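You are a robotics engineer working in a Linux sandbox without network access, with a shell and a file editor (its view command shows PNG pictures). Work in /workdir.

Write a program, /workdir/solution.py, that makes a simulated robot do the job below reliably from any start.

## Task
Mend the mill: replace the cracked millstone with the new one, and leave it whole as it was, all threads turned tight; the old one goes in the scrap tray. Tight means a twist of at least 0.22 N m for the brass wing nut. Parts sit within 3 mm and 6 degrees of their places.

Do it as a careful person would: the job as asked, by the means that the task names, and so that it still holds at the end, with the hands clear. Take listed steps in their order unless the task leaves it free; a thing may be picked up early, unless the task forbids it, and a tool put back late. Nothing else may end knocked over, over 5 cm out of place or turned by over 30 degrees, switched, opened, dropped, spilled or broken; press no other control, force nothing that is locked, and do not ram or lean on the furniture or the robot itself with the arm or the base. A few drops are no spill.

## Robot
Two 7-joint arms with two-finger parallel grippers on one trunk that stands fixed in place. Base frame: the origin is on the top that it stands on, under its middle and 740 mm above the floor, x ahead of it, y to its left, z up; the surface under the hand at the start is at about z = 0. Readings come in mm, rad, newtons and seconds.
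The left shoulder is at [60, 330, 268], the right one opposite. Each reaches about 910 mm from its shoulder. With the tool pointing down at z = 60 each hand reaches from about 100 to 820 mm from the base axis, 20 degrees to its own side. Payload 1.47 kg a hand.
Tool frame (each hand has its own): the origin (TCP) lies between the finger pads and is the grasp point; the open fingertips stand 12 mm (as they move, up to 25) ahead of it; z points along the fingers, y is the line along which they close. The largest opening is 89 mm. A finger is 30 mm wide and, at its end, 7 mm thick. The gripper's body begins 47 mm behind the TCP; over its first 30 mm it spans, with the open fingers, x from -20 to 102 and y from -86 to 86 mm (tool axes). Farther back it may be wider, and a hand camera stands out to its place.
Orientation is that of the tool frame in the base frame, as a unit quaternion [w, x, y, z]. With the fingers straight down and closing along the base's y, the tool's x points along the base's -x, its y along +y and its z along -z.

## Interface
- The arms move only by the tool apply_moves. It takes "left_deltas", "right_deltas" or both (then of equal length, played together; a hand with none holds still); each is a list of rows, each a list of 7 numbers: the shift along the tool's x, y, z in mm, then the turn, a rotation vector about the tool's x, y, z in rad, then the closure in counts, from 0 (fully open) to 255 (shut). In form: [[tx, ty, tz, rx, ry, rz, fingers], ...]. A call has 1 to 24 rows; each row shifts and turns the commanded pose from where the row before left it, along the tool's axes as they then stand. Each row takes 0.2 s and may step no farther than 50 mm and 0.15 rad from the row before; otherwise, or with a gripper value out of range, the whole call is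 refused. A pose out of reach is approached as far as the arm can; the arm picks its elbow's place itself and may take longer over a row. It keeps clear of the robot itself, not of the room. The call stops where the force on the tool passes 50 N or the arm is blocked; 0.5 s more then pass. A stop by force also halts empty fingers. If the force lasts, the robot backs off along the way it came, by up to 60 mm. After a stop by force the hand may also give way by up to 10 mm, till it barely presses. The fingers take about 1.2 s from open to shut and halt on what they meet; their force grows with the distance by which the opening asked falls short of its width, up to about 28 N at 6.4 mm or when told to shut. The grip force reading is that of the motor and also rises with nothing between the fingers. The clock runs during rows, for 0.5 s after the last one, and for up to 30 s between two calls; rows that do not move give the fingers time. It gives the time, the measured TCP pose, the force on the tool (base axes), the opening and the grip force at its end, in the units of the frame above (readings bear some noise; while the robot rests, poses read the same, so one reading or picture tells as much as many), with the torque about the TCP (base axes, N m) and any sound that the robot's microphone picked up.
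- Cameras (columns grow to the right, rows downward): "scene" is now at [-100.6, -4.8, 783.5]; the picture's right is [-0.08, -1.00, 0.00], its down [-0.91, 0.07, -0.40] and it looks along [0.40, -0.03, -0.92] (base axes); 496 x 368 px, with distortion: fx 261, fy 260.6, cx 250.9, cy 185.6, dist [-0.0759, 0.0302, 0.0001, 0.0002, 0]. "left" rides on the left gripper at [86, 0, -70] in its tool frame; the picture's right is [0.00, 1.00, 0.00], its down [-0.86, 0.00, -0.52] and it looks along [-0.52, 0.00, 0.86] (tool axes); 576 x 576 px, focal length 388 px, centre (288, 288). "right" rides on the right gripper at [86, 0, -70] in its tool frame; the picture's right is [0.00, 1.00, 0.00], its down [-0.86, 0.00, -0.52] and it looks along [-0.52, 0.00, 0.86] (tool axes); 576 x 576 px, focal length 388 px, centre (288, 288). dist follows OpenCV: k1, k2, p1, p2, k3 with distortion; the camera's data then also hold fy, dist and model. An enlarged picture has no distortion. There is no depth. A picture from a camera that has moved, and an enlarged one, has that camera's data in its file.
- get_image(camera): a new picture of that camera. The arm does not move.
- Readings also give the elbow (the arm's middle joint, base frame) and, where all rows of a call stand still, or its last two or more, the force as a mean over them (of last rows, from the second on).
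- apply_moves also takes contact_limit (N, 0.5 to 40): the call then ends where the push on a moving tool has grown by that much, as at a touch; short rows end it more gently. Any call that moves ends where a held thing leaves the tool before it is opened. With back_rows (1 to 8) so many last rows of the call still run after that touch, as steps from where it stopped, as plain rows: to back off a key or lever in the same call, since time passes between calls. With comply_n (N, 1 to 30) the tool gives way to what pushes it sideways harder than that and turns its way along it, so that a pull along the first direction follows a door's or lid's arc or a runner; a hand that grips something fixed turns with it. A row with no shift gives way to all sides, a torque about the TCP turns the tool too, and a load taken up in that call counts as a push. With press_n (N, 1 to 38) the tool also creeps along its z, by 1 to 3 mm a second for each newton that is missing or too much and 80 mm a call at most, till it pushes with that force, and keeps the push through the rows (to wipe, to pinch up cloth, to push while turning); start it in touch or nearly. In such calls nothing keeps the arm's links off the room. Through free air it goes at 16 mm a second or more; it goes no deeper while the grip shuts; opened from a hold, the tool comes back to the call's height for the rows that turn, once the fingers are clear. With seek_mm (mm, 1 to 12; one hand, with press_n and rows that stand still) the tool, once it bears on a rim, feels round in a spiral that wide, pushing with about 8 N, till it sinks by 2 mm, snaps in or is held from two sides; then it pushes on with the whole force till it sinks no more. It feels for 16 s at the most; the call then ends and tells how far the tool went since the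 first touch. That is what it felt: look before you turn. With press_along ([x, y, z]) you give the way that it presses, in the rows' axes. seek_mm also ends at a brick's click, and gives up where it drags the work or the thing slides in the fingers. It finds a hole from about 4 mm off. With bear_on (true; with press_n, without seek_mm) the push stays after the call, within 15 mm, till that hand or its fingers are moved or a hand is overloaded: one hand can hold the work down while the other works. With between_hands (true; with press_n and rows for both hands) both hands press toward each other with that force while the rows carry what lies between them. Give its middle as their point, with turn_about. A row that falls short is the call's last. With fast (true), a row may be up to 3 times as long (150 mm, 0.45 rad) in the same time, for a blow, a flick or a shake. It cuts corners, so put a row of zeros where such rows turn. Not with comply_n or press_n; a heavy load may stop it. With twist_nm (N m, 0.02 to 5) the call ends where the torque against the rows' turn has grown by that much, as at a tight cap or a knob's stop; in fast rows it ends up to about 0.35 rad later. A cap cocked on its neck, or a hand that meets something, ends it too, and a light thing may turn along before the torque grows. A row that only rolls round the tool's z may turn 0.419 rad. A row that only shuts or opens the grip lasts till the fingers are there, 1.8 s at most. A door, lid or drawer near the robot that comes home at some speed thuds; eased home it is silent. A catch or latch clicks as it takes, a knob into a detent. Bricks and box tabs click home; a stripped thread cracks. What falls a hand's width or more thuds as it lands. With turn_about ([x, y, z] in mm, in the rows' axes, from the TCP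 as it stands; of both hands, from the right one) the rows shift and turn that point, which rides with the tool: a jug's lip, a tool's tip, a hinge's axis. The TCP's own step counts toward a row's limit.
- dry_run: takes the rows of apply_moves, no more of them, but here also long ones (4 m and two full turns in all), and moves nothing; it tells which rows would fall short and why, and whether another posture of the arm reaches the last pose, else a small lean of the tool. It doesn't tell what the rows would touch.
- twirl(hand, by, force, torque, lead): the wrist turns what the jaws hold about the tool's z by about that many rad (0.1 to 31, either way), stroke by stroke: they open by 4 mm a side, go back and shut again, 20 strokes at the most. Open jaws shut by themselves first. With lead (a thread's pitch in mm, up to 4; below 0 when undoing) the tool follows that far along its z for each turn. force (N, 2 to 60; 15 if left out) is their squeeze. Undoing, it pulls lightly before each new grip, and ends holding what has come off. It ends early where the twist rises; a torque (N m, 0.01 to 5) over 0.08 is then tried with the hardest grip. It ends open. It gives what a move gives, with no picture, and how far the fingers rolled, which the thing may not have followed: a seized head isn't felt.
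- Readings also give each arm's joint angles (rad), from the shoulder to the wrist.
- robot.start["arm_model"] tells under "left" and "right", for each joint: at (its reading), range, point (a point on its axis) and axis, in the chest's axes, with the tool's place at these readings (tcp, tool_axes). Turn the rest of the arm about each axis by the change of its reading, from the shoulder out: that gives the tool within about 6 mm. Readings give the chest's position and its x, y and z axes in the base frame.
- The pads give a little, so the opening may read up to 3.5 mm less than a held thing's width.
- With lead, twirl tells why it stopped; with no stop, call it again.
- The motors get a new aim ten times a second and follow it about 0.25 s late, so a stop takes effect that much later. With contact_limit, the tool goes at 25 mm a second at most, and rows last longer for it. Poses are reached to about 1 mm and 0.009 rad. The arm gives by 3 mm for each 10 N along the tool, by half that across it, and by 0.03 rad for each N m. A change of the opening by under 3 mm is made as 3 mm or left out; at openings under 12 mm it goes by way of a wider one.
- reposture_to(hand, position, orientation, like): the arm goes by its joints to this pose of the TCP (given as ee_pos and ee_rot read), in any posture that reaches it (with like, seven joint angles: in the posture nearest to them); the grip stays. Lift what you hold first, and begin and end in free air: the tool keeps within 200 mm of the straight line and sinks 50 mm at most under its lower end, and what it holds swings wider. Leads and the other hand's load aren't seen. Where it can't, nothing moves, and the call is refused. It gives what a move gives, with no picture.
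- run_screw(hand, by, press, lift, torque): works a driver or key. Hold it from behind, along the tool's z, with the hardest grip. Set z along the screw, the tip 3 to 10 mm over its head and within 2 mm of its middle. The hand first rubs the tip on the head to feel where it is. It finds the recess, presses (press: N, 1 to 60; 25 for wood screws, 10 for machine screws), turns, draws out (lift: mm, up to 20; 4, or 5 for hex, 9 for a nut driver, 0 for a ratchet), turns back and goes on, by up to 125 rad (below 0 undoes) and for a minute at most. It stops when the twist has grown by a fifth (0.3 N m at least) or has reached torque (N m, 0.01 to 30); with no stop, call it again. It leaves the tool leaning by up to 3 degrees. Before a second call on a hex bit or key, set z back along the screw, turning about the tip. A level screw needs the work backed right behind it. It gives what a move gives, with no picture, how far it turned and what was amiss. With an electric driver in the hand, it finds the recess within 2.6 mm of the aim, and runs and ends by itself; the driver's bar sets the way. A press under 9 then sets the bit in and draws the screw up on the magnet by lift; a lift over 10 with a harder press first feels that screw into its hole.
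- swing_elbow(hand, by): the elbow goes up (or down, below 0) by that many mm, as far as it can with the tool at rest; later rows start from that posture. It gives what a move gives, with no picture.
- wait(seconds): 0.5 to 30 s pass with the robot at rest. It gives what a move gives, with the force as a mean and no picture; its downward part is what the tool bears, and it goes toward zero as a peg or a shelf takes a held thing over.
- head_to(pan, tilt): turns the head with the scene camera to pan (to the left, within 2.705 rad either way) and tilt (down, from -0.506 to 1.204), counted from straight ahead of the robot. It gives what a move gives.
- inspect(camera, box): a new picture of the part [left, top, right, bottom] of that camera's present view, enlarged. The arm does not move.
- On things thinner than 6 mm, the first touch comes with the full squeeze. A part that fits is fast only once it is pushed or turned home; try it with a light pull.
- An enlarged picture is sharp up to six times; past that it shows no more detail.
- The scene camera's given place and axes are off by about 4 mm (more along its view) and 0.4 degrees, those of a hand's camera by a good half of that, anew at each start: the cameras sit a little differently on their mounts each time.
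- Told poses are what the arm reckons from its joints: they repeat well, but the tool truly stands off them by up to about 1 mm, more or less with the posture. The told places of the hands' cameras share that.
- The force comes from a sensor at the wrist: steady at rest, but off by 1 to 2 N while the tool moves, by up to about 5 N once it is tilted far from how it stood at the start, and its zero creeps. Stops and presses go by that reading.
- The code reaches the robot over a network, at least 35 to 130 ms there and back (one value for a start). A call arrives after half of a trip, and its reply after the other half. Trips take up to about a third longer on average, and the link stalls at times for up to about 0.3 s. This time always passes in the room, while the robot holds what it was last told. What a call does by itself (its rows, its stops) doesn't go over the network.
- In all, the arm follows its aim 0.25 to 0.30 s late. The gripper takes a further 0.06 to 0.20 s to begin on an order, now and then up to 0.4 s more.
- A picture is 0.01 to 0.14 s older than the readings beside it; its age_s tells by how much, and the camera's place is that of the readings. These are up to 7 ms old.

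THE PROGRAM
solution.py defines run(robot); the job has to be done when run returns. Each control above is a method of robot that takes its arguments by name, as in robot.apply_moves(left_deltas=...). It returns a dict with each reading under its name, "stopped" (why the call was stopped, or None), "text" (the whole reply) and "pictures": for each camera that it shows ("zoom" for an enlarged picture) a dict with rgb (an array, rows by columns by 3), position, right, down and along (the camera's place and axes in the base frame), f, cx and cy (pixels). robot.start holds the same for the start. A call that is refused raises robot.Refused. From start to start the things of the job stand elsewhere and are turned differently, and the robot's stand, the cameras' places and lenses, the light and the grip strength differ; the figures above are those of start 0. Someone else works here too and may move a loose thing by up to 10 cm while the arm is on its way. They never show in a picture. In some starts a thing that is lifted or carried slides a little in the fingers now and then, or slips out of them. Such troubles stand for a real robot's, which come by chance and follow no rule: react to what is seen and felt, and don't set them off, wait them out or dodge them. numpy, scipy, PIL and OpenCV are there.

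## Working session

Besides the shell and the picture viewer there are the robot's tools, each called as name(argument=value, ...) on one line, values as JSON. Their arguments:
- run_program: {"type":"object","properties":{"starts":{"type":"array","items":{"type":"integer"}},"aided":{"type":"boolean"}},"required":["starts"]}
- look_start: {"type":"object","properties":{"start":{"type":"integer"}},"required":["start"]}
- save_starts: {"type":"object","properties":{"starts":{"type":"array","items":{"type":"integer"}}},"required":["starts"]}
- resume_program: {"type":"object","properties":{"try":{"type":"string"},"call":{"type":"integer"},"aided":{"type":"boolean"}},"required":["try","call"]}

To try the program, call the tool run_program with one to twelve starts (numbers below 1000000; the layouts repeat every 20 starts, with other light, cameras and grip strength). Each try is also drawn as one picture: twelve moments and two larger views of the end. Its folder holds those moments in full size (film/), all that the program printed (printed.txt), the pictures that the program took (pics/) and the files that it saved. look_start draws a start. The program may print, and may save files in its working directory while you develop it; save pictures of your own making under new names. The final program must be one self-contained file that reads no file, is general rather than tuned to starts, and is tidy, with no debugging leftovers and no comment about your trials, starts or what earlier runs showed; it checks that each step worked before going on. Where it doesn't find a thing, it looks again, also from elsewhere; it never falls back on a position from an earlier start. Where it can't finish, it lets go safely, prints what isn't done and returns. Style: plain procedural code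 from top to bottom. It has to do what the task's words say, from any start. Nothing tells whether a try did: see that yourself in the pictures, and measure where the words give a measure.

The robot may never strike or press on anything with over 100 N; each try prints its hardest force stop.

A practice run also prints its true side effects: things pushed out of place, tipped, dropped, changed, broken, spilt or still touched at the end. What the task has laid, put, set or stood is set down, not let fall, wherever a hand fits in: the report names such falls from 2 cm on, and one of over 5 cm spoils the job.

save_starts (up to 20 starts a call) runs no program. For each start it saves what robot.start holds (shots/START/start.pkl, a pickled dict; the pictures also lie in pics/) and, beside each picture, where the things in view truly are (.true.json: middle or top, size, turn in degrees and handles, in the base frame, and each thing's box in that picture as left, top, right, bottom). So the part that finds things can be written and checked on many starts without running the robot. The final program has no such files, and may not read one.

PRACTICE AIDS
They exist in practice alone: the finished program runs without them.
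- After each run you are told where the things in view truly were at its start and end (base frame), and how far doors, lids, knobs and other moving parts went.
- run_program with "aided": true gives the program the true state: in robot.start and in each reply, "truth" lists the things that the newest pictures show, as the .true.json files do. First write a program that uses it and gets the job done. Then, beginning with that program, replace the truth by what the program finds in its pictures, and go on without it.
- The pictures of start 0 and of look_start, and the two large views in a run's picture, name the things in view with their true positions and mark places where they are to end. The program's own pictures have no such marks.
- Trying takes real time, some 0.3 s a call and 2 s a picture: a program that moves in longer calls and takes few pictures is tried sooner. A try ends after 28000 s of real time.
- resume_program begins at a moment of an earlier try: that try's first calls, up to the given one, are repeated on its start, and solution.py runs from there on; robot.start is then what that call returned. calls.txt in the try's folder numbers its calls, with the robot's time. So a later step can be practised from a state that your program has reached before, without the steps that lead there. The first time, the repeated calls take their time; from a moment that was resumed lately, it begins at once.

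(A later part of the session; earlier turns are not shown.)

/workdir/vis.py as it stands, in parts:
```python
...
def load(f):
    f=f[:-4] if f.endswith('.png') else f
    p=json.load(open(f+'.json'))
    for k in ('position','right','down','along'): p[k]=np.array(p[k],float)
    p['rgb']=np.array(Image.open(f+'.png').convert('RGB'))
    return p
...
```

```bash
cd /workdir; cat src/p6*.py; cat devlog.py; cat x_r.py; cat x_drop.py
```

```text
# ---------------------------------------------------------------- handling the parts

NUT_GRIP = 27                  # the grasp point's height over the nut's foot, with the fingertips on its hub
NUT_PLAY = 21                  # how far the fingers turn on the hub before they meet the wings
LOWEST_OVER_SPINDLE = 116.5    # any lower, and the palm would meet the spindle's tip
LEANS = (-25, 70)              # how far the hand can lean near the table

# The grips on each upright part, best first: the tool's yaws in the part's frame, the height of
# the grasp point, the part's width there and the opening with which the fingers come.
GRIPS = {
    "nut": [((90, 270), NUT_GRIP, 16.7, 40), ((0, 180), 32, 41, 54)],
    "hopper": [(range(18, 360, 36), 41, 54, 78)],
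    "old stone": [(range(0, 360, 60), 64, 28, 50)],
    "new stone": [(range(0, 360, 60), 57, 28, 56)],
    "crank": [((60, 120, 240, 300), 26.5, 42, 62)],
}
# The grips across a part that has fallen over: the hand's leans, the place along the part's axis,
# the part's width there and the opening.
PINCHES = {"nut": ((0,), 15.5, 40, 54), "hopper": (np.linspace(*LEANS, 9), 27, 55, 78)}


def seat_options(name):
    """The poses on the mill in which the part is as it was at first."""
    period = 360 if name == "hopper" else LOOKS[name]["period"]
    place = np.r_[world["mill"][:2, 3], SEAT[name]]
    return [pose(place, state["places"][name][:3, :3] @ spin("z", yaw)) for yaw in range(0, 360, period)]


def standing_grips(name):
    grips, leans = (GRIPS[name][:1], (0,)) if on_spindle(name) else (GRIPS[name], (0, -20, 20))
    for rank, (yaws, height, width, opening) in enumerate(grips):
        for yaw, lean in itertools.product(yaws, leans):
            grip = pointing_down([0, 0, height - 10], yaw, lean) @ pose([0, 0, -10])
            strain = min(abs(wrist_at(seat @ grip)) for seat in seat_options(name)) if name != "old stone" else 0
            yield 3 * rank + abs(lean) / 4 + max(0, strain - 135) / 3, world[name] @ grip, width, opening


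def fallen_grips(name):
    """Grips across a fallen part from which the hand can lean it back towards upright."""
    leans, along, width, opening = PINCHES[name]
    for side, lean in itertools.product((0, 180), leans):
        frame = pointing_down(moved(world[name], [0, 0, along]), heading(world[name][:3, 2]) + side, lean)
        needed = lean + tilt(world[name]) * (1 if side else -1)
        cost = abs(needed - np.clip(needed, *LEANS)) / 8 + (abs(lean) + abs(np.clip(needed, *LEANS))) / 60
        yield cost, frame @ pose([0, 0, 10 - reach_of_tips(width)]), width, opening


def grip_options(name):
    fallen = name in PINCHES and tilt(world[name]) > 35
    for cost, frame, width, opening in fallen_grips(name) if fallen else standing_grips(name):
        lift = max(0, -1.5 - moved(frame, faces_of(hand_blocks(width)))[..., 2].min())
        frame = shifted(frame, [0, 0, lift])
        if lift < 9:
            yield cost + lift / 3, frame, (inv(world[name]) @ frame, width, opening)


def grip_blocks(note):
    _, width, opening = note
    return np.concatenate([hand_blocks(width + 6), hand_blocks(opening)])


def approach(name):
    """Puts the open fingers of a hand round the part, wherever it is; gives its width there."""
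    for _ in range(5):
        if name not in world:
            find(name)
        for hand in ("left", "right"):
            use(hand)
            goal, note = best_pose(grip_options(name), grip_blocks)
            if note:
                break
        else:
            lose(name)
            raise Mishap(f"neither hand can get at the {name}")
        grip, width, opening = note
        set_jaws(opening, at_once=False)
        travel(shifted(goal, [0, 0, 75]))
        if not measure(name, look()) or norm((world[name] @ grip - goal)[:3, 3]) > 20:
            continue
        if norm(rotation_vector((inv(goal) @ world[name] @ grip)[:3, :3])) > 0.2:
            continue
        goal = world[name] @ grip
        follow([goal @ pose([0, 0, -45])], 25)
        feel_to(goal, 7)
        if measure(name, look()) and norm((world[name] @ grip - tool())[:3, 3]) < 5:
            feel_to(world[name] @ grip, 7)
            return width
        follow([tool() @ pose([0, 0, -45])], 15)
    raise Mishap(f"the fingers cannot be put round the {name}")


def close_on(name, width):
    set_jaws(0)
    if abs(reading("grip_width") - width) > 4:
        raise Mishap(f"the fingers did not close properly on the {name}")


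def stroke_back(frame, way):
    """Lets go of the nut and comes back by half a turn from that pose, for the next stroke."""
    set_jaws(52)
    roll(-180 * way)
    frame = pose(frame[:3, 3], spin("z", -180 * way) @ frame[:3, :3])
    follow([frame], 10)
    return frame


def unscrew(width):
    """Undoes the nut until it comes away at a light pull."""
    frame = pointing_down([*world["mill"][:2, 3], world["nut"][2, 3] + NUT_GRIP], yaw_of(tool()))
    for _ in range(20):
        sweep = max(105 - wrist(), 5)
        close_on("nut", width)
        if roll(sweep, PITCH * sweep / 360):
            raise Mishap("the nut does not turn")
        frame = pose(frame[:3, 3] + [0, 0, PITCH * sweep / 360], spin("z", sweep) @ frame[:3, :3])
        world["nut"] = frame @ inv(pointing_down([0, 0, NUT_GRIP], 90 + NUT_PLAY))
        if world["nut"][2, 3] > SEAT["nut"] + 6:
            before = tool()
            feel_to(shifted(before, [0, 0, 5]), 8, step=1.5)
            if tool()[2, 3] > before[2, 3] + 3:
                world["nut"] = tool() @ inv(before) @ world["nut"]
                return
        frame = stroke_back(frame, 1)
    raise Mishap("the nut does not come off")


def take(name):
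    """Grips the part and lifts it free."""
    if name == "old stone" and "crank" not in world:
        find("crank")
    width = approach(name)
    threaded = on_spindle(name)
    riders = [name]
    if "crank" in world and name.endswith("stone") and \
            norm(world["crank"][:3, 3] - moved(world[name], [0, 0, 24])) < 8:
        riders.append("crank")
    if name == "nut" and threaded:
        unscrew(width)
    else:
        close_on(name, width)
    state["held width"] = reading("grip_width")
    for rider in riders:
        held[rider] = inv(tool()) @ world[rider]
    rise = SPINDLE_TOP + 8 - world[name][2, 3] if threaded else 30
    follow([shifted(tool(), [0, 0, rise])], 10)


def let_go(name, height):
    """Opens the fingers, lifts the hand, and looks whether the load has come to rest at that height."""
    names, drop = list(held), world[name][2, 3] - height
    set_jaws(min(reading("grip_width") + 28, 88))
    for part in names:
        world[part] = upright(world[part], world[part][2, 3] - drop)
    follow([shifted(tool(), [0, 0, 70])], 20)
    picture = look()
    for part in names:
        measure(part, picture)


def set_down(name, goal, floor):
    """Lowers the tool at the goal until the part, or a fingertip, bears on the floor, and lets go."""
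    goal = shifted(goal, [0, 0, floor - moved(goal, bulk(hand_blocks(reading("grip_width"))))[:, 2].min()])
    follow([shifted(goal, [0, 0, 25])], 20)
    feel_to(shifted(goal, [0, 0, -8]), 5 if name.endswith("stone") else 3, step=3)
    if tool()[2, 3] > goal[2, 3] + 4:
        feel_to(shifted(goal, [0, 0, -2]), 6, step=2)
    if tool()[2, 3] > goal[2, 3] + 12:
        raise Mishap(f"something is in the way of the {name}")
    let_go(name, floor)


def held_blocks(_):
    return np.concatenate([hand_blocks(reading("grip_width") + 6), hand_blocks(min(reading("grip_width") + 28, 88))])


def resting_options(name, spot, floor):
    """Tool poses that stand the part on the spot, as nearly upright as the hand can lean."""
    for yaw in range(0, 360, 30):
        frame = pose([*spot, 0], spin("z", yaw)) @ inv(held[name])
        lean = np.clip(lean_of(frame), *LEANS)
        frame = frame @ pose(turn=spin("y", lean - lean_of(frame)))
        lowest = moved(frame, bulk(hand_blocks(reading("grip_width"))))[:, 2].min()
        cost = abs(wrist_at(frame)) / 30 if lean > 25 else abs(turn_to(frame)) / 90
        yield cost, shifted(frame, [0, 0, floor - lowest]), floor


def free_spots(name):
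    """Places on the bare table with room round them, the handiest first."""
    room = 140 if "crank" in held else 110 if name.endswith("stone") else 85
    i, j = np.nonzero(distances(plan_of(standing(), 5) | (clutter() > 0))[::4, ::4] > room)
    spots = np.stack([MAP_X[4 * i], MAP_Y[4 * j]], 1)
    reach = norm(spots - SHOULDER[state["hand"]], axis=1)
    aside = SIDE[state["hand"]] * (spots - world["mill"][:2, 3])[:, 1]
    cost = norm(spots - world["mill"][:2, 3], axis=1) + 2 * np.maximum(80 - aside, 0)
    cost += 5 * np.maximum(abs(reach - 420) - 180, 0) + 5 * np.maximum(200 - spots[:, 0], 0)
    return spots[np.argsort(cost)]


def put_on_table(name):
    for spot in free_spots(name)[:64:8]:
        goal, _ = best_pose(resting_options(name, spot, 0), held_blocks)
        if goal is not None:
            travel(goal)
            measure_load(look())
            return set_down(name, goal, 0)
    raise Stuck(f"there is no room to put the {name} down")


def put_in_tray(name):
    for _ in range(4):
        if "tray" not in world:
            find("tray")
        spot = world["tray"][:2, 3]
        goal, floor = best_pose(resting_options(name, spot, 4), held_blocks)
        if goal is None:
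            raise Mishap("the hand cannot get at the tray")
        travel(goal)
        picture = look()
        measure_load(picture)
        if measure("tray", picture) and norm(world["tray"][:2, 3] - spot) < 25:
            return set_down(name, shifted(goal, (world["tray"] - goal @ held[name])[:3, 3]), floor)
    raise Mishap("the tray is not where it was seen")


def put_on_mill(name):
    """Threads the part onto the spindle (the crank: onto the stone's boss) and lowers it to its seat."""
    options = [(0, shifted(seat, [0, 0, 30]) @ inv(held[name]), seat) for seat in seat_options(name)]
    goal, seat = best_pose(options, held_blocks)
    if goal is None:
        return put_on_table(name)
    travel(goal)
    picture = look()
    move_mill(refine("mill", world["mill"], [picture], [1, 1, 0, 0, 0, 0], reaches=(2, 1.2)))
    measure_load(picture)
    seat = pose(world["mill"][:3, 3], seat[:3, :3])
    mouth, bottom = SPINDLE_TOP, 151 if name == "nut" else SEAT[name]
    if name == "crank":
        boss = alike("new stone", world["new stone"], seat)
        seat, mouth = at_height(boss, SEAT[name]), SEAT["hopper"]

    def with_part_at(height):
        frame = at_height(seat, height) @ inv(held[name])
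        return at_height(frame, max(frame[2, 3], LOWEST_OVER_SPINDLE))

    def has_reached(height):
        return tool()[2, 3] < with_part_at(height)[2, 3] + 2.5

    for height in (mouth + 8, mouth + 4, mouth + 1.5):
        follow([with_part_at(height)], 12)
    for _ in range(3):
        if not has_reached(mouth - 7):
            feel_to(with_part_at(mouth - 8), 4, step=2)
        if has_reached(mouth - 7):
            feel_to(shifted(tool(), [0, 0, with_part_at(bottom - 1)[2, 3] - tool()[2, 3]]), 4 if name == "nut" else 12)
        if has_reached(bottom + 1):
            return let_go(name, bottom)
        play(np.zeros((2, 6)), press_n=6, seek_mm=4, press_along=(-tool()[2, :3]).tolist())
    follow([shifted(tool(), [0, 0, SPINDLE_TOP + 10 - world[name][2, 3]])], 8)
    raise Mishap(f"the {name} does not go down onto its seat")


def is_at(name, place):
    if name not in world or name in held or tilt(world[name]) > 4:
        return False
    height = world[name][2, 3]
    if place == "mill":
        return on_spindle(name) and height < SEAT[name] + (10 if name == "nut" else 2.5)
    if place == "tray":
        return "tray" in world and abs(moved(inv(world["tray"]), world[name][:3, 3])[:2]).max() < 20 and height < 7
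    return height < 3


def recover():
    """After a mishap: opens empty fingers and lifts the hand a little."""
    if not held:
        set_jaws(min(reading("grip_width") + 25, 88) if reading("grip_width") > 8 else 50)
    play(rows_through([shifted(tool(), [0, 0, 0 if held else 60])], 10))


def persist(step, *arguments, tries=7):
    """Carries out a step, and again after each mishap."""
    for _ in range(tries):
        try:
            return step(*arguments)
        except Mishap as mishap:
            print(f"Trying again: {mishap}.")
            try:
                recover()
            except Mishap as further:
                print(f"Also, {further}.")
    raise Stuck("the same step keeps going wrong")


def bring(name, place):
    """Takes the part to the mill, the tray or the table, and checks that it has arrived."""
    if name not in held:
        take(name)
    if tilt(held[name]) < 150:
        put_on_table(name)
        raise Mishap(f"the {name} had fallen over and had to be stood up first")
    {"mill": put_on_mill, "tray": put_in_tray, "table": put_on_table}[place](name)
    if not is_at(name, place):
        raise Mishap(f"the {name} is not yet as it should be")


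def tighten():
    """Screws the nut down and ends with small turns until the wrist reads a firm twist."""
    width = approach("nut")
    if not is_at("nut", "mill"):
        follow([tool() @ pose([0, 0, -45])], 15)
        bring("nut", "mill")
        width = approach("nut")
    lowest = SEAT["nut"] + NUT_GRIP - 0.3
    frame = pointing_down([*world["mill"][:2, 3], world["nut"][2, 3] + NUT_GRIP], yaw_of(tool()))
    for _ in range(20):
        sweep = min(-95 - wrist(), -5)
        rise = max(PITCH * sweep / 360, min(lowest - frame[2, 3], 0))
        idle = reading("torque")[2]
        close_on("nut", width)
        if roll(sweep, rise, per_row=15, twist_nm=0.3):
            for _ in range(10):
                roll(-3)
                if call("wait", seconds=0.5)[state["hand"] + "_torque"][2] - idle > 0.45:
                    set_jaws(52)
                    world["nut"] = pose([*frame[:2, 3], SEAT["nut"]], spin("z", yaw_of(tool()) - 90 + NUT_PLAY))
                    follow([shifted(tool(), [0, 0, 70])], 20)
                    if not measure("nut", look()) or world["nut"][2, 3] > SEAT["nut"] + 2:
                        raise Mishap("the nut has jammed before its seat")
                    return
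            frame = pointing_down(frame[:3, 3], yaw_of(tool()))
        else:
            frame = pose(frame[:3, 3] + [0, 0, rise], spin("z", sweep) @ frame[:3, :3])
        frame = stroke_back(frame, -1)
    raise Mishap("the nut does not get tight")


def check_all():
    """Looks at the finished mill and at the tray once more."""
    pictures = [look() for angles in ((-90, -60), (60, 90)) if hover(world["mill"][:2, 3], 250, angles)]
    for name, place in state["places"].items():
        world[name] = refine(name, world[name], pictures, [2, 2, 2, 1, 1, 3])
        turned = abs(wrapped(heading(world[name][:3, 0]) - heading(place[:3, 0])))
        if not (convincing(name, world[name], pictures) and is_at(name, "mill")) or name == "crank" and turned > 6:
            raise Stuck(f"the {name} does not sit as it did")
    hover(world.get("tray", last_seen.get("tray"))[:2, 3], 200)
    picture = look()
    for name in ("tray", "old stone"):
        if name not in world or not measure(name, picture):
            find(name)
    if not is_at("old stone", "tray"):
        bring("old stone", "tray")


STEPS = [
    ("find the mill and its parts", survey),
    ("take the wing nut off", bring, "nut", "table"),
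    ("take the hopper off", bring, "hopper", "table"),
    ("put the cracked stone in the scrap tray", bring, "old stone", "tray"),
    ("fit the new stone", bring, "new stone", "mill"),
    ("put the crank back", bring, "crank", "mill"),
    ("put the hopper back", bring, "hopper", "mill"),
    ("put the wing nut back", bring, "nut", "mill"),
    ("tighten the wing nut", tighten),
    ("check the work", check_all),
]


def run(robot):
    for record in (world, last_seen, held):
        record.clear()
    state.update({"robot": robot, "readings": robot.start, "hand": "left", "closure": {"left": 0, "right": 0},
                  "camera error": {}, "mill as seen": {}, "bare table": np.zeros((len(MAP_X), len(MAP_Y)), bool)})
    for number, (_, *step) in enumerate(STEPS):
        try:
            persist(*step)
        except Stuck as trouble:
            print(f"Stopped: {trouble}. Not done: {'; '.join(words for words, *_ in STEPS[number:])}.")
            break
    else:
        print("The mill is mended and the cracked stone is in the scrap tray.")
    try:
        if held:
            persist(lambda: held and put_on_table(next(iter(held))), tries=3)
        if "mill" in world:
            persist(rest, tries=2)
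    except Stuck as trouble:
        print(f"The hand could not be put away: {trouble}.")


# ================= dev instrumentation =================
import time as _time, pickle as _pickle, sys as _sys
np.set_printoptions(precision=1,suppress=True,linewidth=200)
_T={};_TN={'nut':'brass wing nut','hopper':'mill hopper','old stone':'cracked millstone','new stone':'new millstone','crank':'mill crank','tray':'scrap tray'}
_C={'nut':[0,0,11.5],'hopper':[0,0,20],'old stone':[0,0,24],'new stone':[0,0,24],'crank':[0,-5.3,29],'tray':[0,0,11]}
_n=[0];_LOG=open('log.txt','w')
def _p(*a): print('%5.0f #%d'%(state['readings']['clock'],_n[0]),*a,file=_LOG,flush=True)
def _s(T): return 'None' if T is None else '(%.1f %.1f %.1f) yaw %.1f tilt %.1f'%(*T[:3,3],heading(T[:3,0]),tilt(T))
def _e(name,T):
    t=_T.get(_TN.get(name))
    if t is None or T is None: return ''
    return 'err %s true yaw %.0f tilt %.0f'%(moved(T,_C[name])-t['centre'],t['yaw']+90,t['tilt'])
def _tl(): return 'tool (%.1f %.1f %.1f) yaw %.1f wr %.0f w %.1f F %s Tz %.2f'%(*tool()[:3,3],yaw_of(tool()),wrist(),reading('grip_width'),reading('wrist_force'),reading('torque')[2])
class _Rob:
    def __init__(s,r): s.r=r;s.start=r.start;s.Refused=r.Refused
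    def __getattr__(s,k):
        def f(**a):
            r=getattr(s.r,k)(**a);_n[0]+=1
            for o in r.get('truth',[]):
                if 'centre' in o: _T[o['name']]=o
            ex=[l[:200] for l in r['text'].split('\n') if l and not l.startswith(('left','right','chest','head','clock','stopped in row','taken','every row'))]
            if ex and k!='inspect': _p('      text:',k,ex[:2])
            if r['stopped'] and 'as much as was asked' not in r['stopped']: _p('      STOP',r['stopped'][:150])
            return r
        return f
def _wrap(n,after):
    f=globals()[n]
    def g(*a,**k):
        try: r=f(*a,**k)
        except Exception as e: _p('   !!',n,type(e).__name__,e,_tl());raise
        after(r,*a,**k);return r
    globals()[n]=g
_last=[None]
def _once(T): o=_last[0] is not T;_last[0]=T;return o
_wrap('convincing',lambda r,n,T,P:_once(T) and _p('   conv',n,len(P),_s(T),'a %.2f k %.2f'%(agreement(n,T,P),colour_share(n,T,P)) if T is not None else '',r,_e(n,T)))
_wrap('calibrate',lambda r:_p('CAL',state['hand'],state['camera error'][state['hand']][:3],(state['camera error'][state['hand']][3:]*573).round()/10,_s(world['mill']),['%.2f'%agreement('mill',world['mill'],[p]) for p in r]))
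_wrap('feel_to',lambda r,g,f,**k:_p('   feel',g[:3,3],f,'hit' if r else '',_tl()))
_wrap('follow',lambda r,F,s:_p('   at',tool()[:3,3]-F[-1][:3,3],_tl()))
_wrap('roll',lambda r,*a,**k:(r or abs(a[0])<6) and _p('   roll %.0f'%a[0],r,_tl()))
_wrap('close_on',lambda r,n,w:_p('   closed',n,_tl()))
_wrap('measure_load',lambda r,p:[_p('   load',n,T[:3,3],np.degrees(np.arccos(-T[2,2])).round(1),'%.1f'%heading(T[:3,0])) for n,T in held.items()])
_wrap('move_mill',lambda r,T:state['hand'] in state['camera error'] and _p('   mill',_s(T)))
_wrap('take',lambda r,n:_p('TAKEN',n,state['hand']))
_wrap('let_go',lambda r,n,h:_p('LETGO',n))
_wrap('recover',lambda r:_p('RECOVER'))
_wrap('examine',lambda r,n,p:_p('EXAMINE',n,p,r))
def _snap():
    _pickle.dump((_n[0],{k:v for k,v in state.items() if k not in('robot','readings')},world,last_seen,held),open('snap_%03d.pkl'%_n[0],'wb'))
_wrap('take',lambda r,n:_snap());_wrap('let_go',lambda r,n,h:_snap());_wrap('survey',lambda r:_snap())
def _restore(robot,f):
    n,s,w,l,h=_pickle.load(open(f,'rb'));_n[0]=n;state.update(s);state.update(robot=robot,readings=robot.start)
    for a,b in ((world,w),(last_seen,l),(held,h)): a.clear();a.update(b)
_run=run
def run(robot):
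    t=_time.time();c=_time.process_time()
    if '_setup' in globals(): _setup()
    try: _run(_Rob(robot))
    finally: print('real %.0f cpu %.0f'%(_time.time()-t,_time.process_time()-c))
def _resume(folder,snap,callno,go):
    global run
    def run(robot):
        r=_Rob(robot);_restore(r,'/workdir/runs/%s/snap_%03d.pkl'%(folder,snap));_n[0]=callno
        state.setdefault('mill as seen',{'left':world['mill']})
        st=_pickle.load(open('/workdir/shots/%d/start.pkl'%(int(folder.split('start')[1])%20),'rb'))
        r.start={**robot.start,'pictures':st['pictures']}
        t=_time.time()
        try: go()
        except Stuck as e: print('STUCK',e)
        print('real %.0f'%(_time.time()-t))
def _steps(k):
    for _,*step in STEPS[k:]: persist(*step)
def _truth(n):
    t=_T.get(_TN[n]);return None if t is None else (t['centre'],t['yaw'],t['tilt'])
def _drop(name,h,lean,spot=None):
    persist(lambda:name in held or take(name),tries=3)
    spot=free_spots(name)[0] if spot is None else spot
    travel(pointing_down([*spot,h],bearing(pose([*spot,0]))+180,lean))
    follow([at_height(tool(),h)],20);_snap()
    set_jaws(88);lose(name);_p('DROPPED',name,spot,h,lean)
    find(name);_p('FOUND',name,_s(world[name]),_truth(name));_snap()
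    persist(bring,name,'table',tries=5);_p('PARKED',name,_s(world[name]),_truth(name))
def _go():
    state['closure']['left']=4.2;lose('nut')
    find('nut');_p('FOUND',_s(world['nut']),_truth('nut'));_snap()
    persist(bring,'nut','table',tries=4);_p('PARKED',_s(world['nut']),_truth('nut'))
    _drop('hopper',70,65)
    _drop('nut',60,70)
    _drop('hopper',200,50)
_resume('018_start3',226,229,_go)
import os
def _truth(n):
    t=_T.get(_TN[n]);return None if t is None else {k:t[k] for k in t if k not in ('name','box')}
def _drops():
    rng=np.random.default_rng(int(state['robot'].start['left_ee_pos'][0]*10))
    for k in range(4):
      for name in ('nut','hopper'):
        if k==0 and name=='nut' or True:
            persist(lambda:name in held or take(name),tries=3)
        spot=free_spots(name)[0]
        h=rng.uniform(150,230)
        lean=[0,35,55,-25][k]
        travel(pointing_down([*spot,h],bearing(pose([*spot,0]))+180,lean))
        follow([at_height(tool(),h)],20)
        set_jaws(88);lose(name);_p('DROPPED',name,spot,h,lean)
        find(name);_p('FOUND',name,_s(world[name]),_truth(name))
        persist(bring,name,'table',tries=4);_p('PARKED',name,_s(world[name]),_truth(name))
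def _place():
    survey()
    persist(bring,'nut','table');persist(bring,'hopper','table');_p('READY')
def _setup(): STEPS[:]=[('p',_place),('d',_drops)]
```

```bash
cd /workdir; ls runs; ls runs/019*; cat runs/019*/log.txt | cut -c1-220 | head -150; cat runs/019*/printed.txt
```

```text
002_start0
003_start0
004_start0
005_start0
006_start0
007_start0
008_start0
009_start0
010_start0
011_start1
012_start2
012_start3
012_start4
012_start5
012_start6
012_start7
013_start2
014_start10
014_start4
015_start0
015_start2
016_start0
017_start0
017_start2
018_start3
018_start8
019_start3
calls.txt
film
film.png
log.txt
pics
printed.txt
snap_241.pkl
snap_250.pkl
solution.py
  356 #231    at [-0.8  1.   0. ] tool (529.8 141.0 330.0) yaw 67.8 wr -90 w 87.2 F [0.2, 0.0, 0.5] Tz -0.01
  358 #234    at [ 0.7 -0.  -0.5] tool (583.0 70.7 254.5) yaw 54.0 wr -96 w 87.2 F [0.5, -0.2, 0.6] Tz 0.01
  362 #237    at [ 0.9  0.4 -0.3] tool (583.2 71.1 261.0) yaw -206.7 wr -1 w 87.2 F [0.2, 0.0, 0.5] Tz 0.00
  367 #240    at [-0.1 -0.1  0.1] tool (582.2 70.6 205.1) yaw -106.3 wr 97 w 87.2 F [0.2, 0.0, 0.5] Tz -0.01
  367 #241    conv nut 3 (582.4 63.0 8.1) yaw -31.3 tilt 89.2 a 0.57 k 0.83 True err [2.8 0.5 0.2] true yaw 237 tilt 90
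  367 #241 EXAMINE nut [582.3  70.7   8.2] True
  367 #241 FOUND (582.4 63.0 8.1) yaw 148.7 tilt 89.2 ([586.0, 72.0, 8.0], 147.0, 90)
  372 #243    at [-0.3 -0.3  0. ] tool (590.7 75.5 205.0) yaw -123.8 wr 79 w 54.4 F [0.2, 0.0, 0.4] Tz -0.01
  372 #244    conv nut 1 (583.0 62.9 8.1) yaw 148.9 tilt 89.4 a 0.54 k 0.79 True err [3.2 0.5 0.2] true yaw 237 tilt 90
  374 #245    at [0.4 0.6 0.5] tool (592.0 76.6 67.9) yaw -123.3 wr 79 w 54.4 F [0.1, -0.2, 0.4] Tz -0.01
  377 #246    feel [591.5  75.9  22.4] 7  tool (591.5 75.6 22.7) yaw -122.8 wr 79 w 54.4 F [-0.5, 0.2, 2.9] Tz 0.00
  377 #247    conv nut 1 (582.6 63.1 8.2) yaw 149.4 tilt 89.2 a 0.71 k 0.85 True err [2.9 0.7 0.4] true yaw 237 tilt 90
  378 #248    feel [591.1  76.   22.5] 7  tool (591.5 75.8 22.8) yaw -123.3 wr 78 w 54.4 F [0.5, -0.6, 3.1] Tz -0.02
  379 #249    closed nut tool (591.7 76.1 24.6) yaw -123.3 wr 78 w 41.2 F [-0.4, -0.3, 6.1] Tz -0.01
  381 #250    at [-0.6  0.3 -2.9] tool (591.1 76.4 51.7) yaw -123.3 wr 78 w 41.2 F [0.2, 0.0, 0.1] Tz -0.01
  381 #250 TAKEN nut left
  388 #257       text: apply_moves ['the left wrist leant on something, up to 13 N', 'stops so far: 1']
  388 #257       STOP stopped in row 8 (left hand): the arm was blocked (hand on something outside); the commanded pose is now the measured one
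  390 #257    !! follow Mishap the hand did not get where it was sent tool (593.1 176.3 103.4) yaw 76.9 wr -139 w 41.2 F [0.4, -1.8, 0.9] Tz -0.09
  390 #258       text: apply_moves ['stops so far: 1']
  390 #258 RECOVER
  390 #264       text: apply_moves ['the left wrist leant on something, up to 28 N', 'stops so far: 1']
  390 #264       STOP stopped in row 5 (left hand): the held thing left the tool; the commanded pose is now the measured one
  393 #264    !! follow Mishap the nut slipped out of the fingers tool (593.8 175.6 68.4) yaw 76.5 wr -142 w 19.6 F [0.2, -2.0, 1.2] Tz -0.08
  393 #265       text: apply_moves ['stops so far: 1']
  394 #266       text: apply_moves ['stops so far: 1']
  396 #266 RECOVER
  396 #268       text: apply_moves ['stops so far: 1']
  400 #268    at [0.  1.  0.6] tool (591.4 166.9 330.6) yaw 72.8 wr -89 w 44.8 F [0.4, 0.0, 0.6] Tz 0.00
  400 #271       text: apply_moves ['stops so far: 1']
  403 #271    at [-0.6 -1.  -1. ] tool (565.5 224.9 169.0) yaw 68.6 wr -99 w 44.8 F [0.3, 0.0, 0.3] Tz -0.01
  403 #274       text: apply_moves ['stops so far: 1']
  407 #274    at [0.4 0.5 0.8] tool (566.5 226.4 170.8) yaw -191.6 wr -1 w 44.8 F [0.2, -0.1, 0.4] Tz -0.01
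  407 #277       text: apply_moves ['stops so far: 1']
  412 #277    at [0.2 1.1 0.7] tool (566.3 227.0 170.7) yaw -91.8 wr 97 w 44.8 F [0.3, -0.2, 0.5] Tz -0.01
  412 #278    conv nut 3 (566.1 221.9 22.9) yaw 12.1 tilt 179.2 a 0.62 k 0.79 True err [ 1.9 -0.  -0.6] true yaw 192 tilt 180
  412 #278 EXAMINE nut [566.1 225.9   8.2] True
  412 #280       text: apply_moves ['stops so far: 1']
  417 #280    at [ 0.1 -0.4 -0.8] tool (566.0 221.6 134.2) yaw -42.8 wr 144 w 54.0 F [0.2, -0.2, 0.5] Tz -0.01
  417 #281    conv nut 1 (565.9 221.7 22.8) yaw 12.3 tilt 179.3 a 0.56 k 0.75 True err [ 1.7 -0.2 -0.7] true yaw 192 tilt 180
  417 #282       text: apply_moves ['stops so far: 1']
  418 #282    at [ 0.4 -0.4  1. ] tool (566.1 221.7 68.3) yaw -42.5 wr 142 w 54.0 F [0.3, -0.1, 0.5] Tz -0.01
  418 #283       text: apply_moves ['stops so far: 1']
  421 #283    feel [565.7 221.9  22.3] 7  tool (565.7 222.3 22.6) yaw -42.5 wr 140 w 54.0 F [0.3, -0.2, 2.0] Tz 0.00
  421 #284    conv nut 1 (566.2 221.5 22.0) yaw 12.1 tilt 179.1 a 0.68 k 0.89 True err [ 2.1 -0.4 -1.5] true yaw 192 tilt 180
  421 #285       text: apply_moves ['stops so far: 1']
  422 #285    feel [566.1 221.6  21.6] 7  tool (565.5 222.4 22.7) yaw -42.7 wr 139 w 54.4 F [-1.3, 1.7, 5.7] Tz 0.07
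  422 #286       text: apply_moves ['stops so far: 1']
  424 #286    !! close_on Mishap the fingers did not close properly on the nut tool (567.6 222.3 25.6) yaw -42.9 wr 139 w 16.0 F [1.3, 2.2, 8.5] Tz -0.04
  424 #286    !! take Mishap the fingers did not close properly on the nut tool (567.6 222.3 25.6) yaw -42.9 wr 139 w 16.0 F [1.3, 2.2, 8.5] Tz -0.04
  424 #286    !! take Mishap the fingers did not close properly on the nut tool (567.6 222.3 25.6) yaw -42.9 wr 139 w 16.0 F [1.3, 2.2, 8.5] Tz -0.04
  424 #287       text: apply_moves ['stops so far: 1']
  425 #288       text: apply_moves ['stops so far: 1']
  427 #288 RECOVER
  427 #290       text: apply_moves ['stops so far: 1']
  433 #291       text: apply_moves ['stops so far: 1']
  434 #291    at [ 0.2 -0.4 -0.6] tool (566.2 221.2 134.4) yaw -207.3 wr -15 w 53.6 F [0.4, 0.0, 0.5] Tz -0.01
  434 #292    conv nut 1 (566.7 223.3 22.2) yaw 15.8 tilt 178.6 a 0.48 k 0.61 True err [ 1.4  0.4 -1.3] true yaw 208 tilt 180
  434 #293       text: apply_moves ['stops so far: 1']
  435 #293    at [-0.4  0.3 -0. ] tool (566.4 223.6 67.5) yaw -203.9 wr -13 w 53.6 F [0.4, 0.1, 0.4] Tz 0.00
  435 #294       text: apply_moves ['stops so far: 1']
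  438 #294    feel [566.4 223.4  22.5] 7  tool (567.0 223.3 22.7) yaw -203.4 wr -12 w 53.6 F [0.3, -0.1, 0.8] Tz 0.00
  438 #295    conv nut 1 (566.7 223.2 22.2) yaw 28.0 tilt 178.4 a 0.75 k 0.80 True err [ 1.4  0.4 -1.3] true yaw 208 tilt 180
  438 #296       text: apply_moves ['stops so far: 1']
  439 #296    feel [566.5 223.3  22.5] 7  tool (566.2 223.5 23.1) yaw -191.6 wr -1 w 53.6 F [0.5, -0.2, 0.6] Tz 0.00
  439 #297       text: apply_moves ['stops so far: 1']
  441 #297    !! close_on Mishap the fingers did not close properly on the nut tool (566.5 220.7 25.5) yaw -191.9 wr -1 w 16.0 F [-0.3, -2.8, 5.9] Tz -0.04
  441 #297    !! take Mishap the fingers did not close properly on the nut tool (566.5 220.7 25.5) yaw -191.9 wr -1 w 16.0 F [-0.3, -2.8, 5.9] Tz -0.04
  441 #297    !! take Mishap the fingers did not close properly on the nut tool (566.5 220.7 25.5) yaw -191.9 wr -1 w 16.0 F [-0.3, -2.8, 5.9] Tz -0.04
  441 #298       text: apply_moves ['stops so far: 1']
  443 #299       text: apply_moves ['stops so far: 1']
  445 #299 RECOVER
Trying again: the hand did not get where it was sent.
Trying again: the nut slipped out of the fingers.
Trying again: the fingers did not close properly on the nut.
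Trying again: the fingers did not close properly on the nut.
STUCK the same step keeps going wrong
real 163
```

```bash
cd /workdir; cat ed.py off.py mont.py; python - <<'E'
import pickle
s=pickle.load(open('shots/0/start.pkl','rb'))
print(s.keys())
import pprint
pprint.pprint(s['arm_model'])
print(s['text'])
E
```

```text
def sub(f,a,b,n=1):
    f='/workdir/src/'+{1:'p1_shapes',2:'p2_fit',3:'p3_search',4:'p4_robot',5:'p5_look',6:'p6_job'}[f]+'.py'
    s=open(f).read(); assert s.count(a)==n,(f,a,s.count(a)); open(f,'w').write(s.replace(a,b))
def cut(f,a,b,new):
    f='/workdir/src/'+{1:'p1_shapes',2:'p2_fit',3:'p3_search',4:'p4_robot',5:'p5_look',6:'p6_job'}[f]+'.py'
    s=open(f).read(); i=s.index(a); j=s.index(b,i) if b else len(s); open(f,'w').write(s[:i]+new+s[j:])
"""offline harness"""
import glob,json,pickle,time
from PIL import Image
for _f in sorted(glob.glob('/workdir/src/p[1-3]*.py')): exec(compile(open(_f).read(),_f,'exec'))
np.set_printoptions(precision=2,suppress=True,linewidth=200)
CAM=pose([86,0,-70],np.array([[0,1,0],[-0.8572,0,-0.515],[-0.515,0,0.8572]]).T)
def ld(f,w=88.8,things={}):
    f=f[:-4] if f.endswith('.png') else f
    j=json.load(open(f+'.json'));rgb=np.array(Image.open(f+'.png').convert('RGB'))
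    if 'dist' in j:
        K=np.array([[j['f'],0,j['cx']-.5],[0,j['fy'],j['cy']-.5],[0,0,1]]);N=K.copy();N[1,1]=j['f'];rgb=cv2.undistort(rgb,K,np.array(j['dist']),None,N);w=None
    p=prepared({**j,'rgb':rgb},{n:moved(T,MODELS[n]['faces']) for n,T in things.items()});p['rgb']=rgb
    p['cover']['hand']=np.zeros((0,3,3))
    if w is not None: p['tool']=p['camera']@inv(CAM);p['cover']['hand']=moved(p['tool'],np.concatenate([block(*b) for b in hand_blocks(w)]))
    p['clear']=~silhouette(p,p['cover']['hand'])
    return p
def draw(p,items,k=1.5,crop=None):
    im=cv2.resize(p['rgb'],None,fx=k,fy=k,interpolation=cv2.INTER_CUBIC)
    p={**p,'cover':{**p['cover'],**{m:moved(U,MODELS[m]['faces']) for m,U in items.items()}}}
    for n,T in items.items():
        pts,runs=outline(n,T,p)
        for u,v in project(p,moved(T,pts))*k-0.5: cv2.circle(im,(int(round(u*16)),int(round(v*16))),12,(0,255,0),-1,cv2.LINE_AA,4)
    if crop is not None:
        c,r=crop;u,v=project(p,np.array(c,float))*k;r=int(r);im=cv2.getRectSubPix(im,(2*r,2*r),(int(u)+.5,int(v)+.5))
    return im
def save(ims,f='m.png',cols=None):
    cols=cols or len(ims);h=max(i.shape[0] for i in ims);w=max(i.shape[1] for i in ims)
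    W=np.zeros((h*((len(ims)+cols-1)//cols),w*cols,3),np.uint8)
    for k,i in enumerate(ims): W[(k//cols)*h:(k//cols)*h+i.shape[0],(k%cols)*w:(k%cols)*w+i.shape[1]]=i
    Image.fromarray(W).save(f)
def show(T): return '(%.1f %.1f %.1f) yaw %.1f tilt %.1f'%(*T[:3,3],heading(T[:3,0]),tilt(T))
import sys
from PIL import Image, ImageDraw
def mont(fs,out,cols=3,size=None):
    ims=[Image.open(f).convert('RGB') for f in fs]
    if size: ims=[i.resize((size,int(size*i.size[1]/i.size[0])),Image.LANCZOS) for i in ims]
    w=max(i.size[0] for i in ims);h=max(i.size[1] for i in ims)
    W=Image.new('RGB',(w*min(cols,len(ims)),h*((len(ims)+cols-1)//cols)))
    for k,i in enumerate(ims):
        ImageDraw.Draw(i).text((3,3),'/'.join(fs[k].split('/')[-3:]).replace('pics/',''),fill=(0,255,0))
        W.paste(i,((k%cols)*w,(k//cols)*h))
    W.save(out)
if __name__=='__main__':
    mont(sys.argv[3:],'m.png',int(sys.argv[1]),int(sys.argv[2]) or None)
dict_keys(['stopped', 'text', 'clock', 'left_ee_pos', 'left_ee_rot', 'left_wrist_force', 'left_torque', 'left_grip_width', 'left_gripper_force', 'left_joint angles', 'left_elbow', 'right_ee_pos', 'right_ee_rot', 'right_wrist_force', 'right_torque', 'right_grip_width', 'right_gripper_force', 'right_joint angles', 'right_elbow', 'chest position', 'chest axes', 'head pan, tilt', 'pictures', 'arm_model'])
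{'left': {'at': [1.19084,
                 -0.69656,
                 -0.49428,
                 2.18271,
                 -0.31049,
                 1.59279,
                 -2.34939],
          'axis': [[0.0, 0.0, -1.0],
                   [0.9287, 0.3709, 0.0],
                   [0.2379, -0.5958, -0.7671],
                   [0.6826, 0.6644, -0.3044],
                   [-0.7023, 0.7115, -0.0217],
                   [0.7117, 0.7025, 0.0012],
                   [-0.0006, -0.001, 1.0]],
          'point': [[60.0, 330.0, 0.0],
                    [60.0, 330.0, 0.0],
                    [-9.7, 504.6, 224.8],
                    [26.6, 480.9, 254.4],
                    [282.8, 254.9, 335.7],
                    [282.8, 254.9, 335.7],
                    [336.2, 200.9, 238.6]],
          'range': [[-3.05433, 3.05433],
                    [-2.02458, 2.05949],
                    [-3.05433, 3.05433],
                    [-0.05236, 3.15905],
                    [-3.05433, 3.05433],
                    [-1.65806, 3.10669],
                    [-3.05433, 3.05433]],
          'slides': [False, False, False, False, False, False, False],
          'tcp': [336.3, 201.1, 88.8],
          'tool_axes': [[-1.0, -0.0003, -0.0006],
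                        [-0.0003, 1.0, 0.001],
                        [0.0006, 0.001, -1.0]]},
 'right': {'at': [0.64734,
                  -0.28274,
                  0.14853,
                  1.7825,
                  0.04189,
                  1.64061,
                  -2.34939],
           'axis': [[0.0, 0.0, 1.0],
                    [-0.603, 0.7977, 0.0],
                    [-0.2226, -0.1683, 0.9603],
                    [-0.7098, 0.7032, -0.0413],
                    [0.7002, 0.7108, 0.0679],
                    [-0.7124, 0.7018, 0.0004],
                    [-0.0016, -0.001, -1.0]],
           'point': [[60.0, -330.0, 0.0],
                     [60.0, -330.0, 0.0],
                     [-5.2, -379.3, 281.4],
                     [29.9, -343.0, 295.9],
                     [263.7, -101.1, 396.4],
                     [263.7, -101.1, 396.4],
                     [316.9, -47.0, 299.3]],
           'range': [[-3.05433, 3.05433],
                     [-2.02458, 2.05949],
                     [-3.05433, 3.05433],
                     [-0.05236, 3.15905],
                     [-3.05433, 3.05433],
                     [-1.65806, 3.10669],
                     [-3.05433, 3.05433]],
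           'slides': [False, False, False, False, False, False, False],
           'tcp': [316.6, -47.2, 149.5],
           'tool_axes': [[-1.0, -0.0007, 0.0016],
                         [-0.0007, 1.0, -0.001],
                         [-0.0016, -0.001, -1.0]]}}
clock: 0.0
left_ee_pos: [336.0, 201.3, 356.8]
left_ee_rot: [0.0, 0.0, 1.0, 0.001]
left_wrist_force: [0.0, 0.0, 0.1]
left_torque: [0.01, 0.0, 0.0]
left_grip_width: 88.8
left_gripper_force: 0.1
left_joint angles: [1.19, -0.696, -0.494, 2.183, -0.311, 1.593, -2.349]
left_elbow: [26.0, 481.1, 522.1]
right_ee_pos: [316.8, -47.0, 417.4]
right_ee_rot: [-0.001, -0.001, 1.0, -0.001]
right_wrist_force: [0.0, 0.0, 0.0]
right_torque: [0.01, 0.0, 0.0]
right_grip_width: 88.8
right_gripper_force: 0.0
right_joint angles: [0.648, -0.283, 0.148, 1.782, 0.042, 1.641, -2.349]
right_elbow: [29.9, -343.0, 563.9]
chest position: [0.0, 0.1, 268.0]
chest axes: [[1.0, 0.0004, 0.0], [-0.0004, 1.0, 0.0], [0.0, 0.0, 1.0]]
head pan, tilt: [-0.08, 1.157]
```

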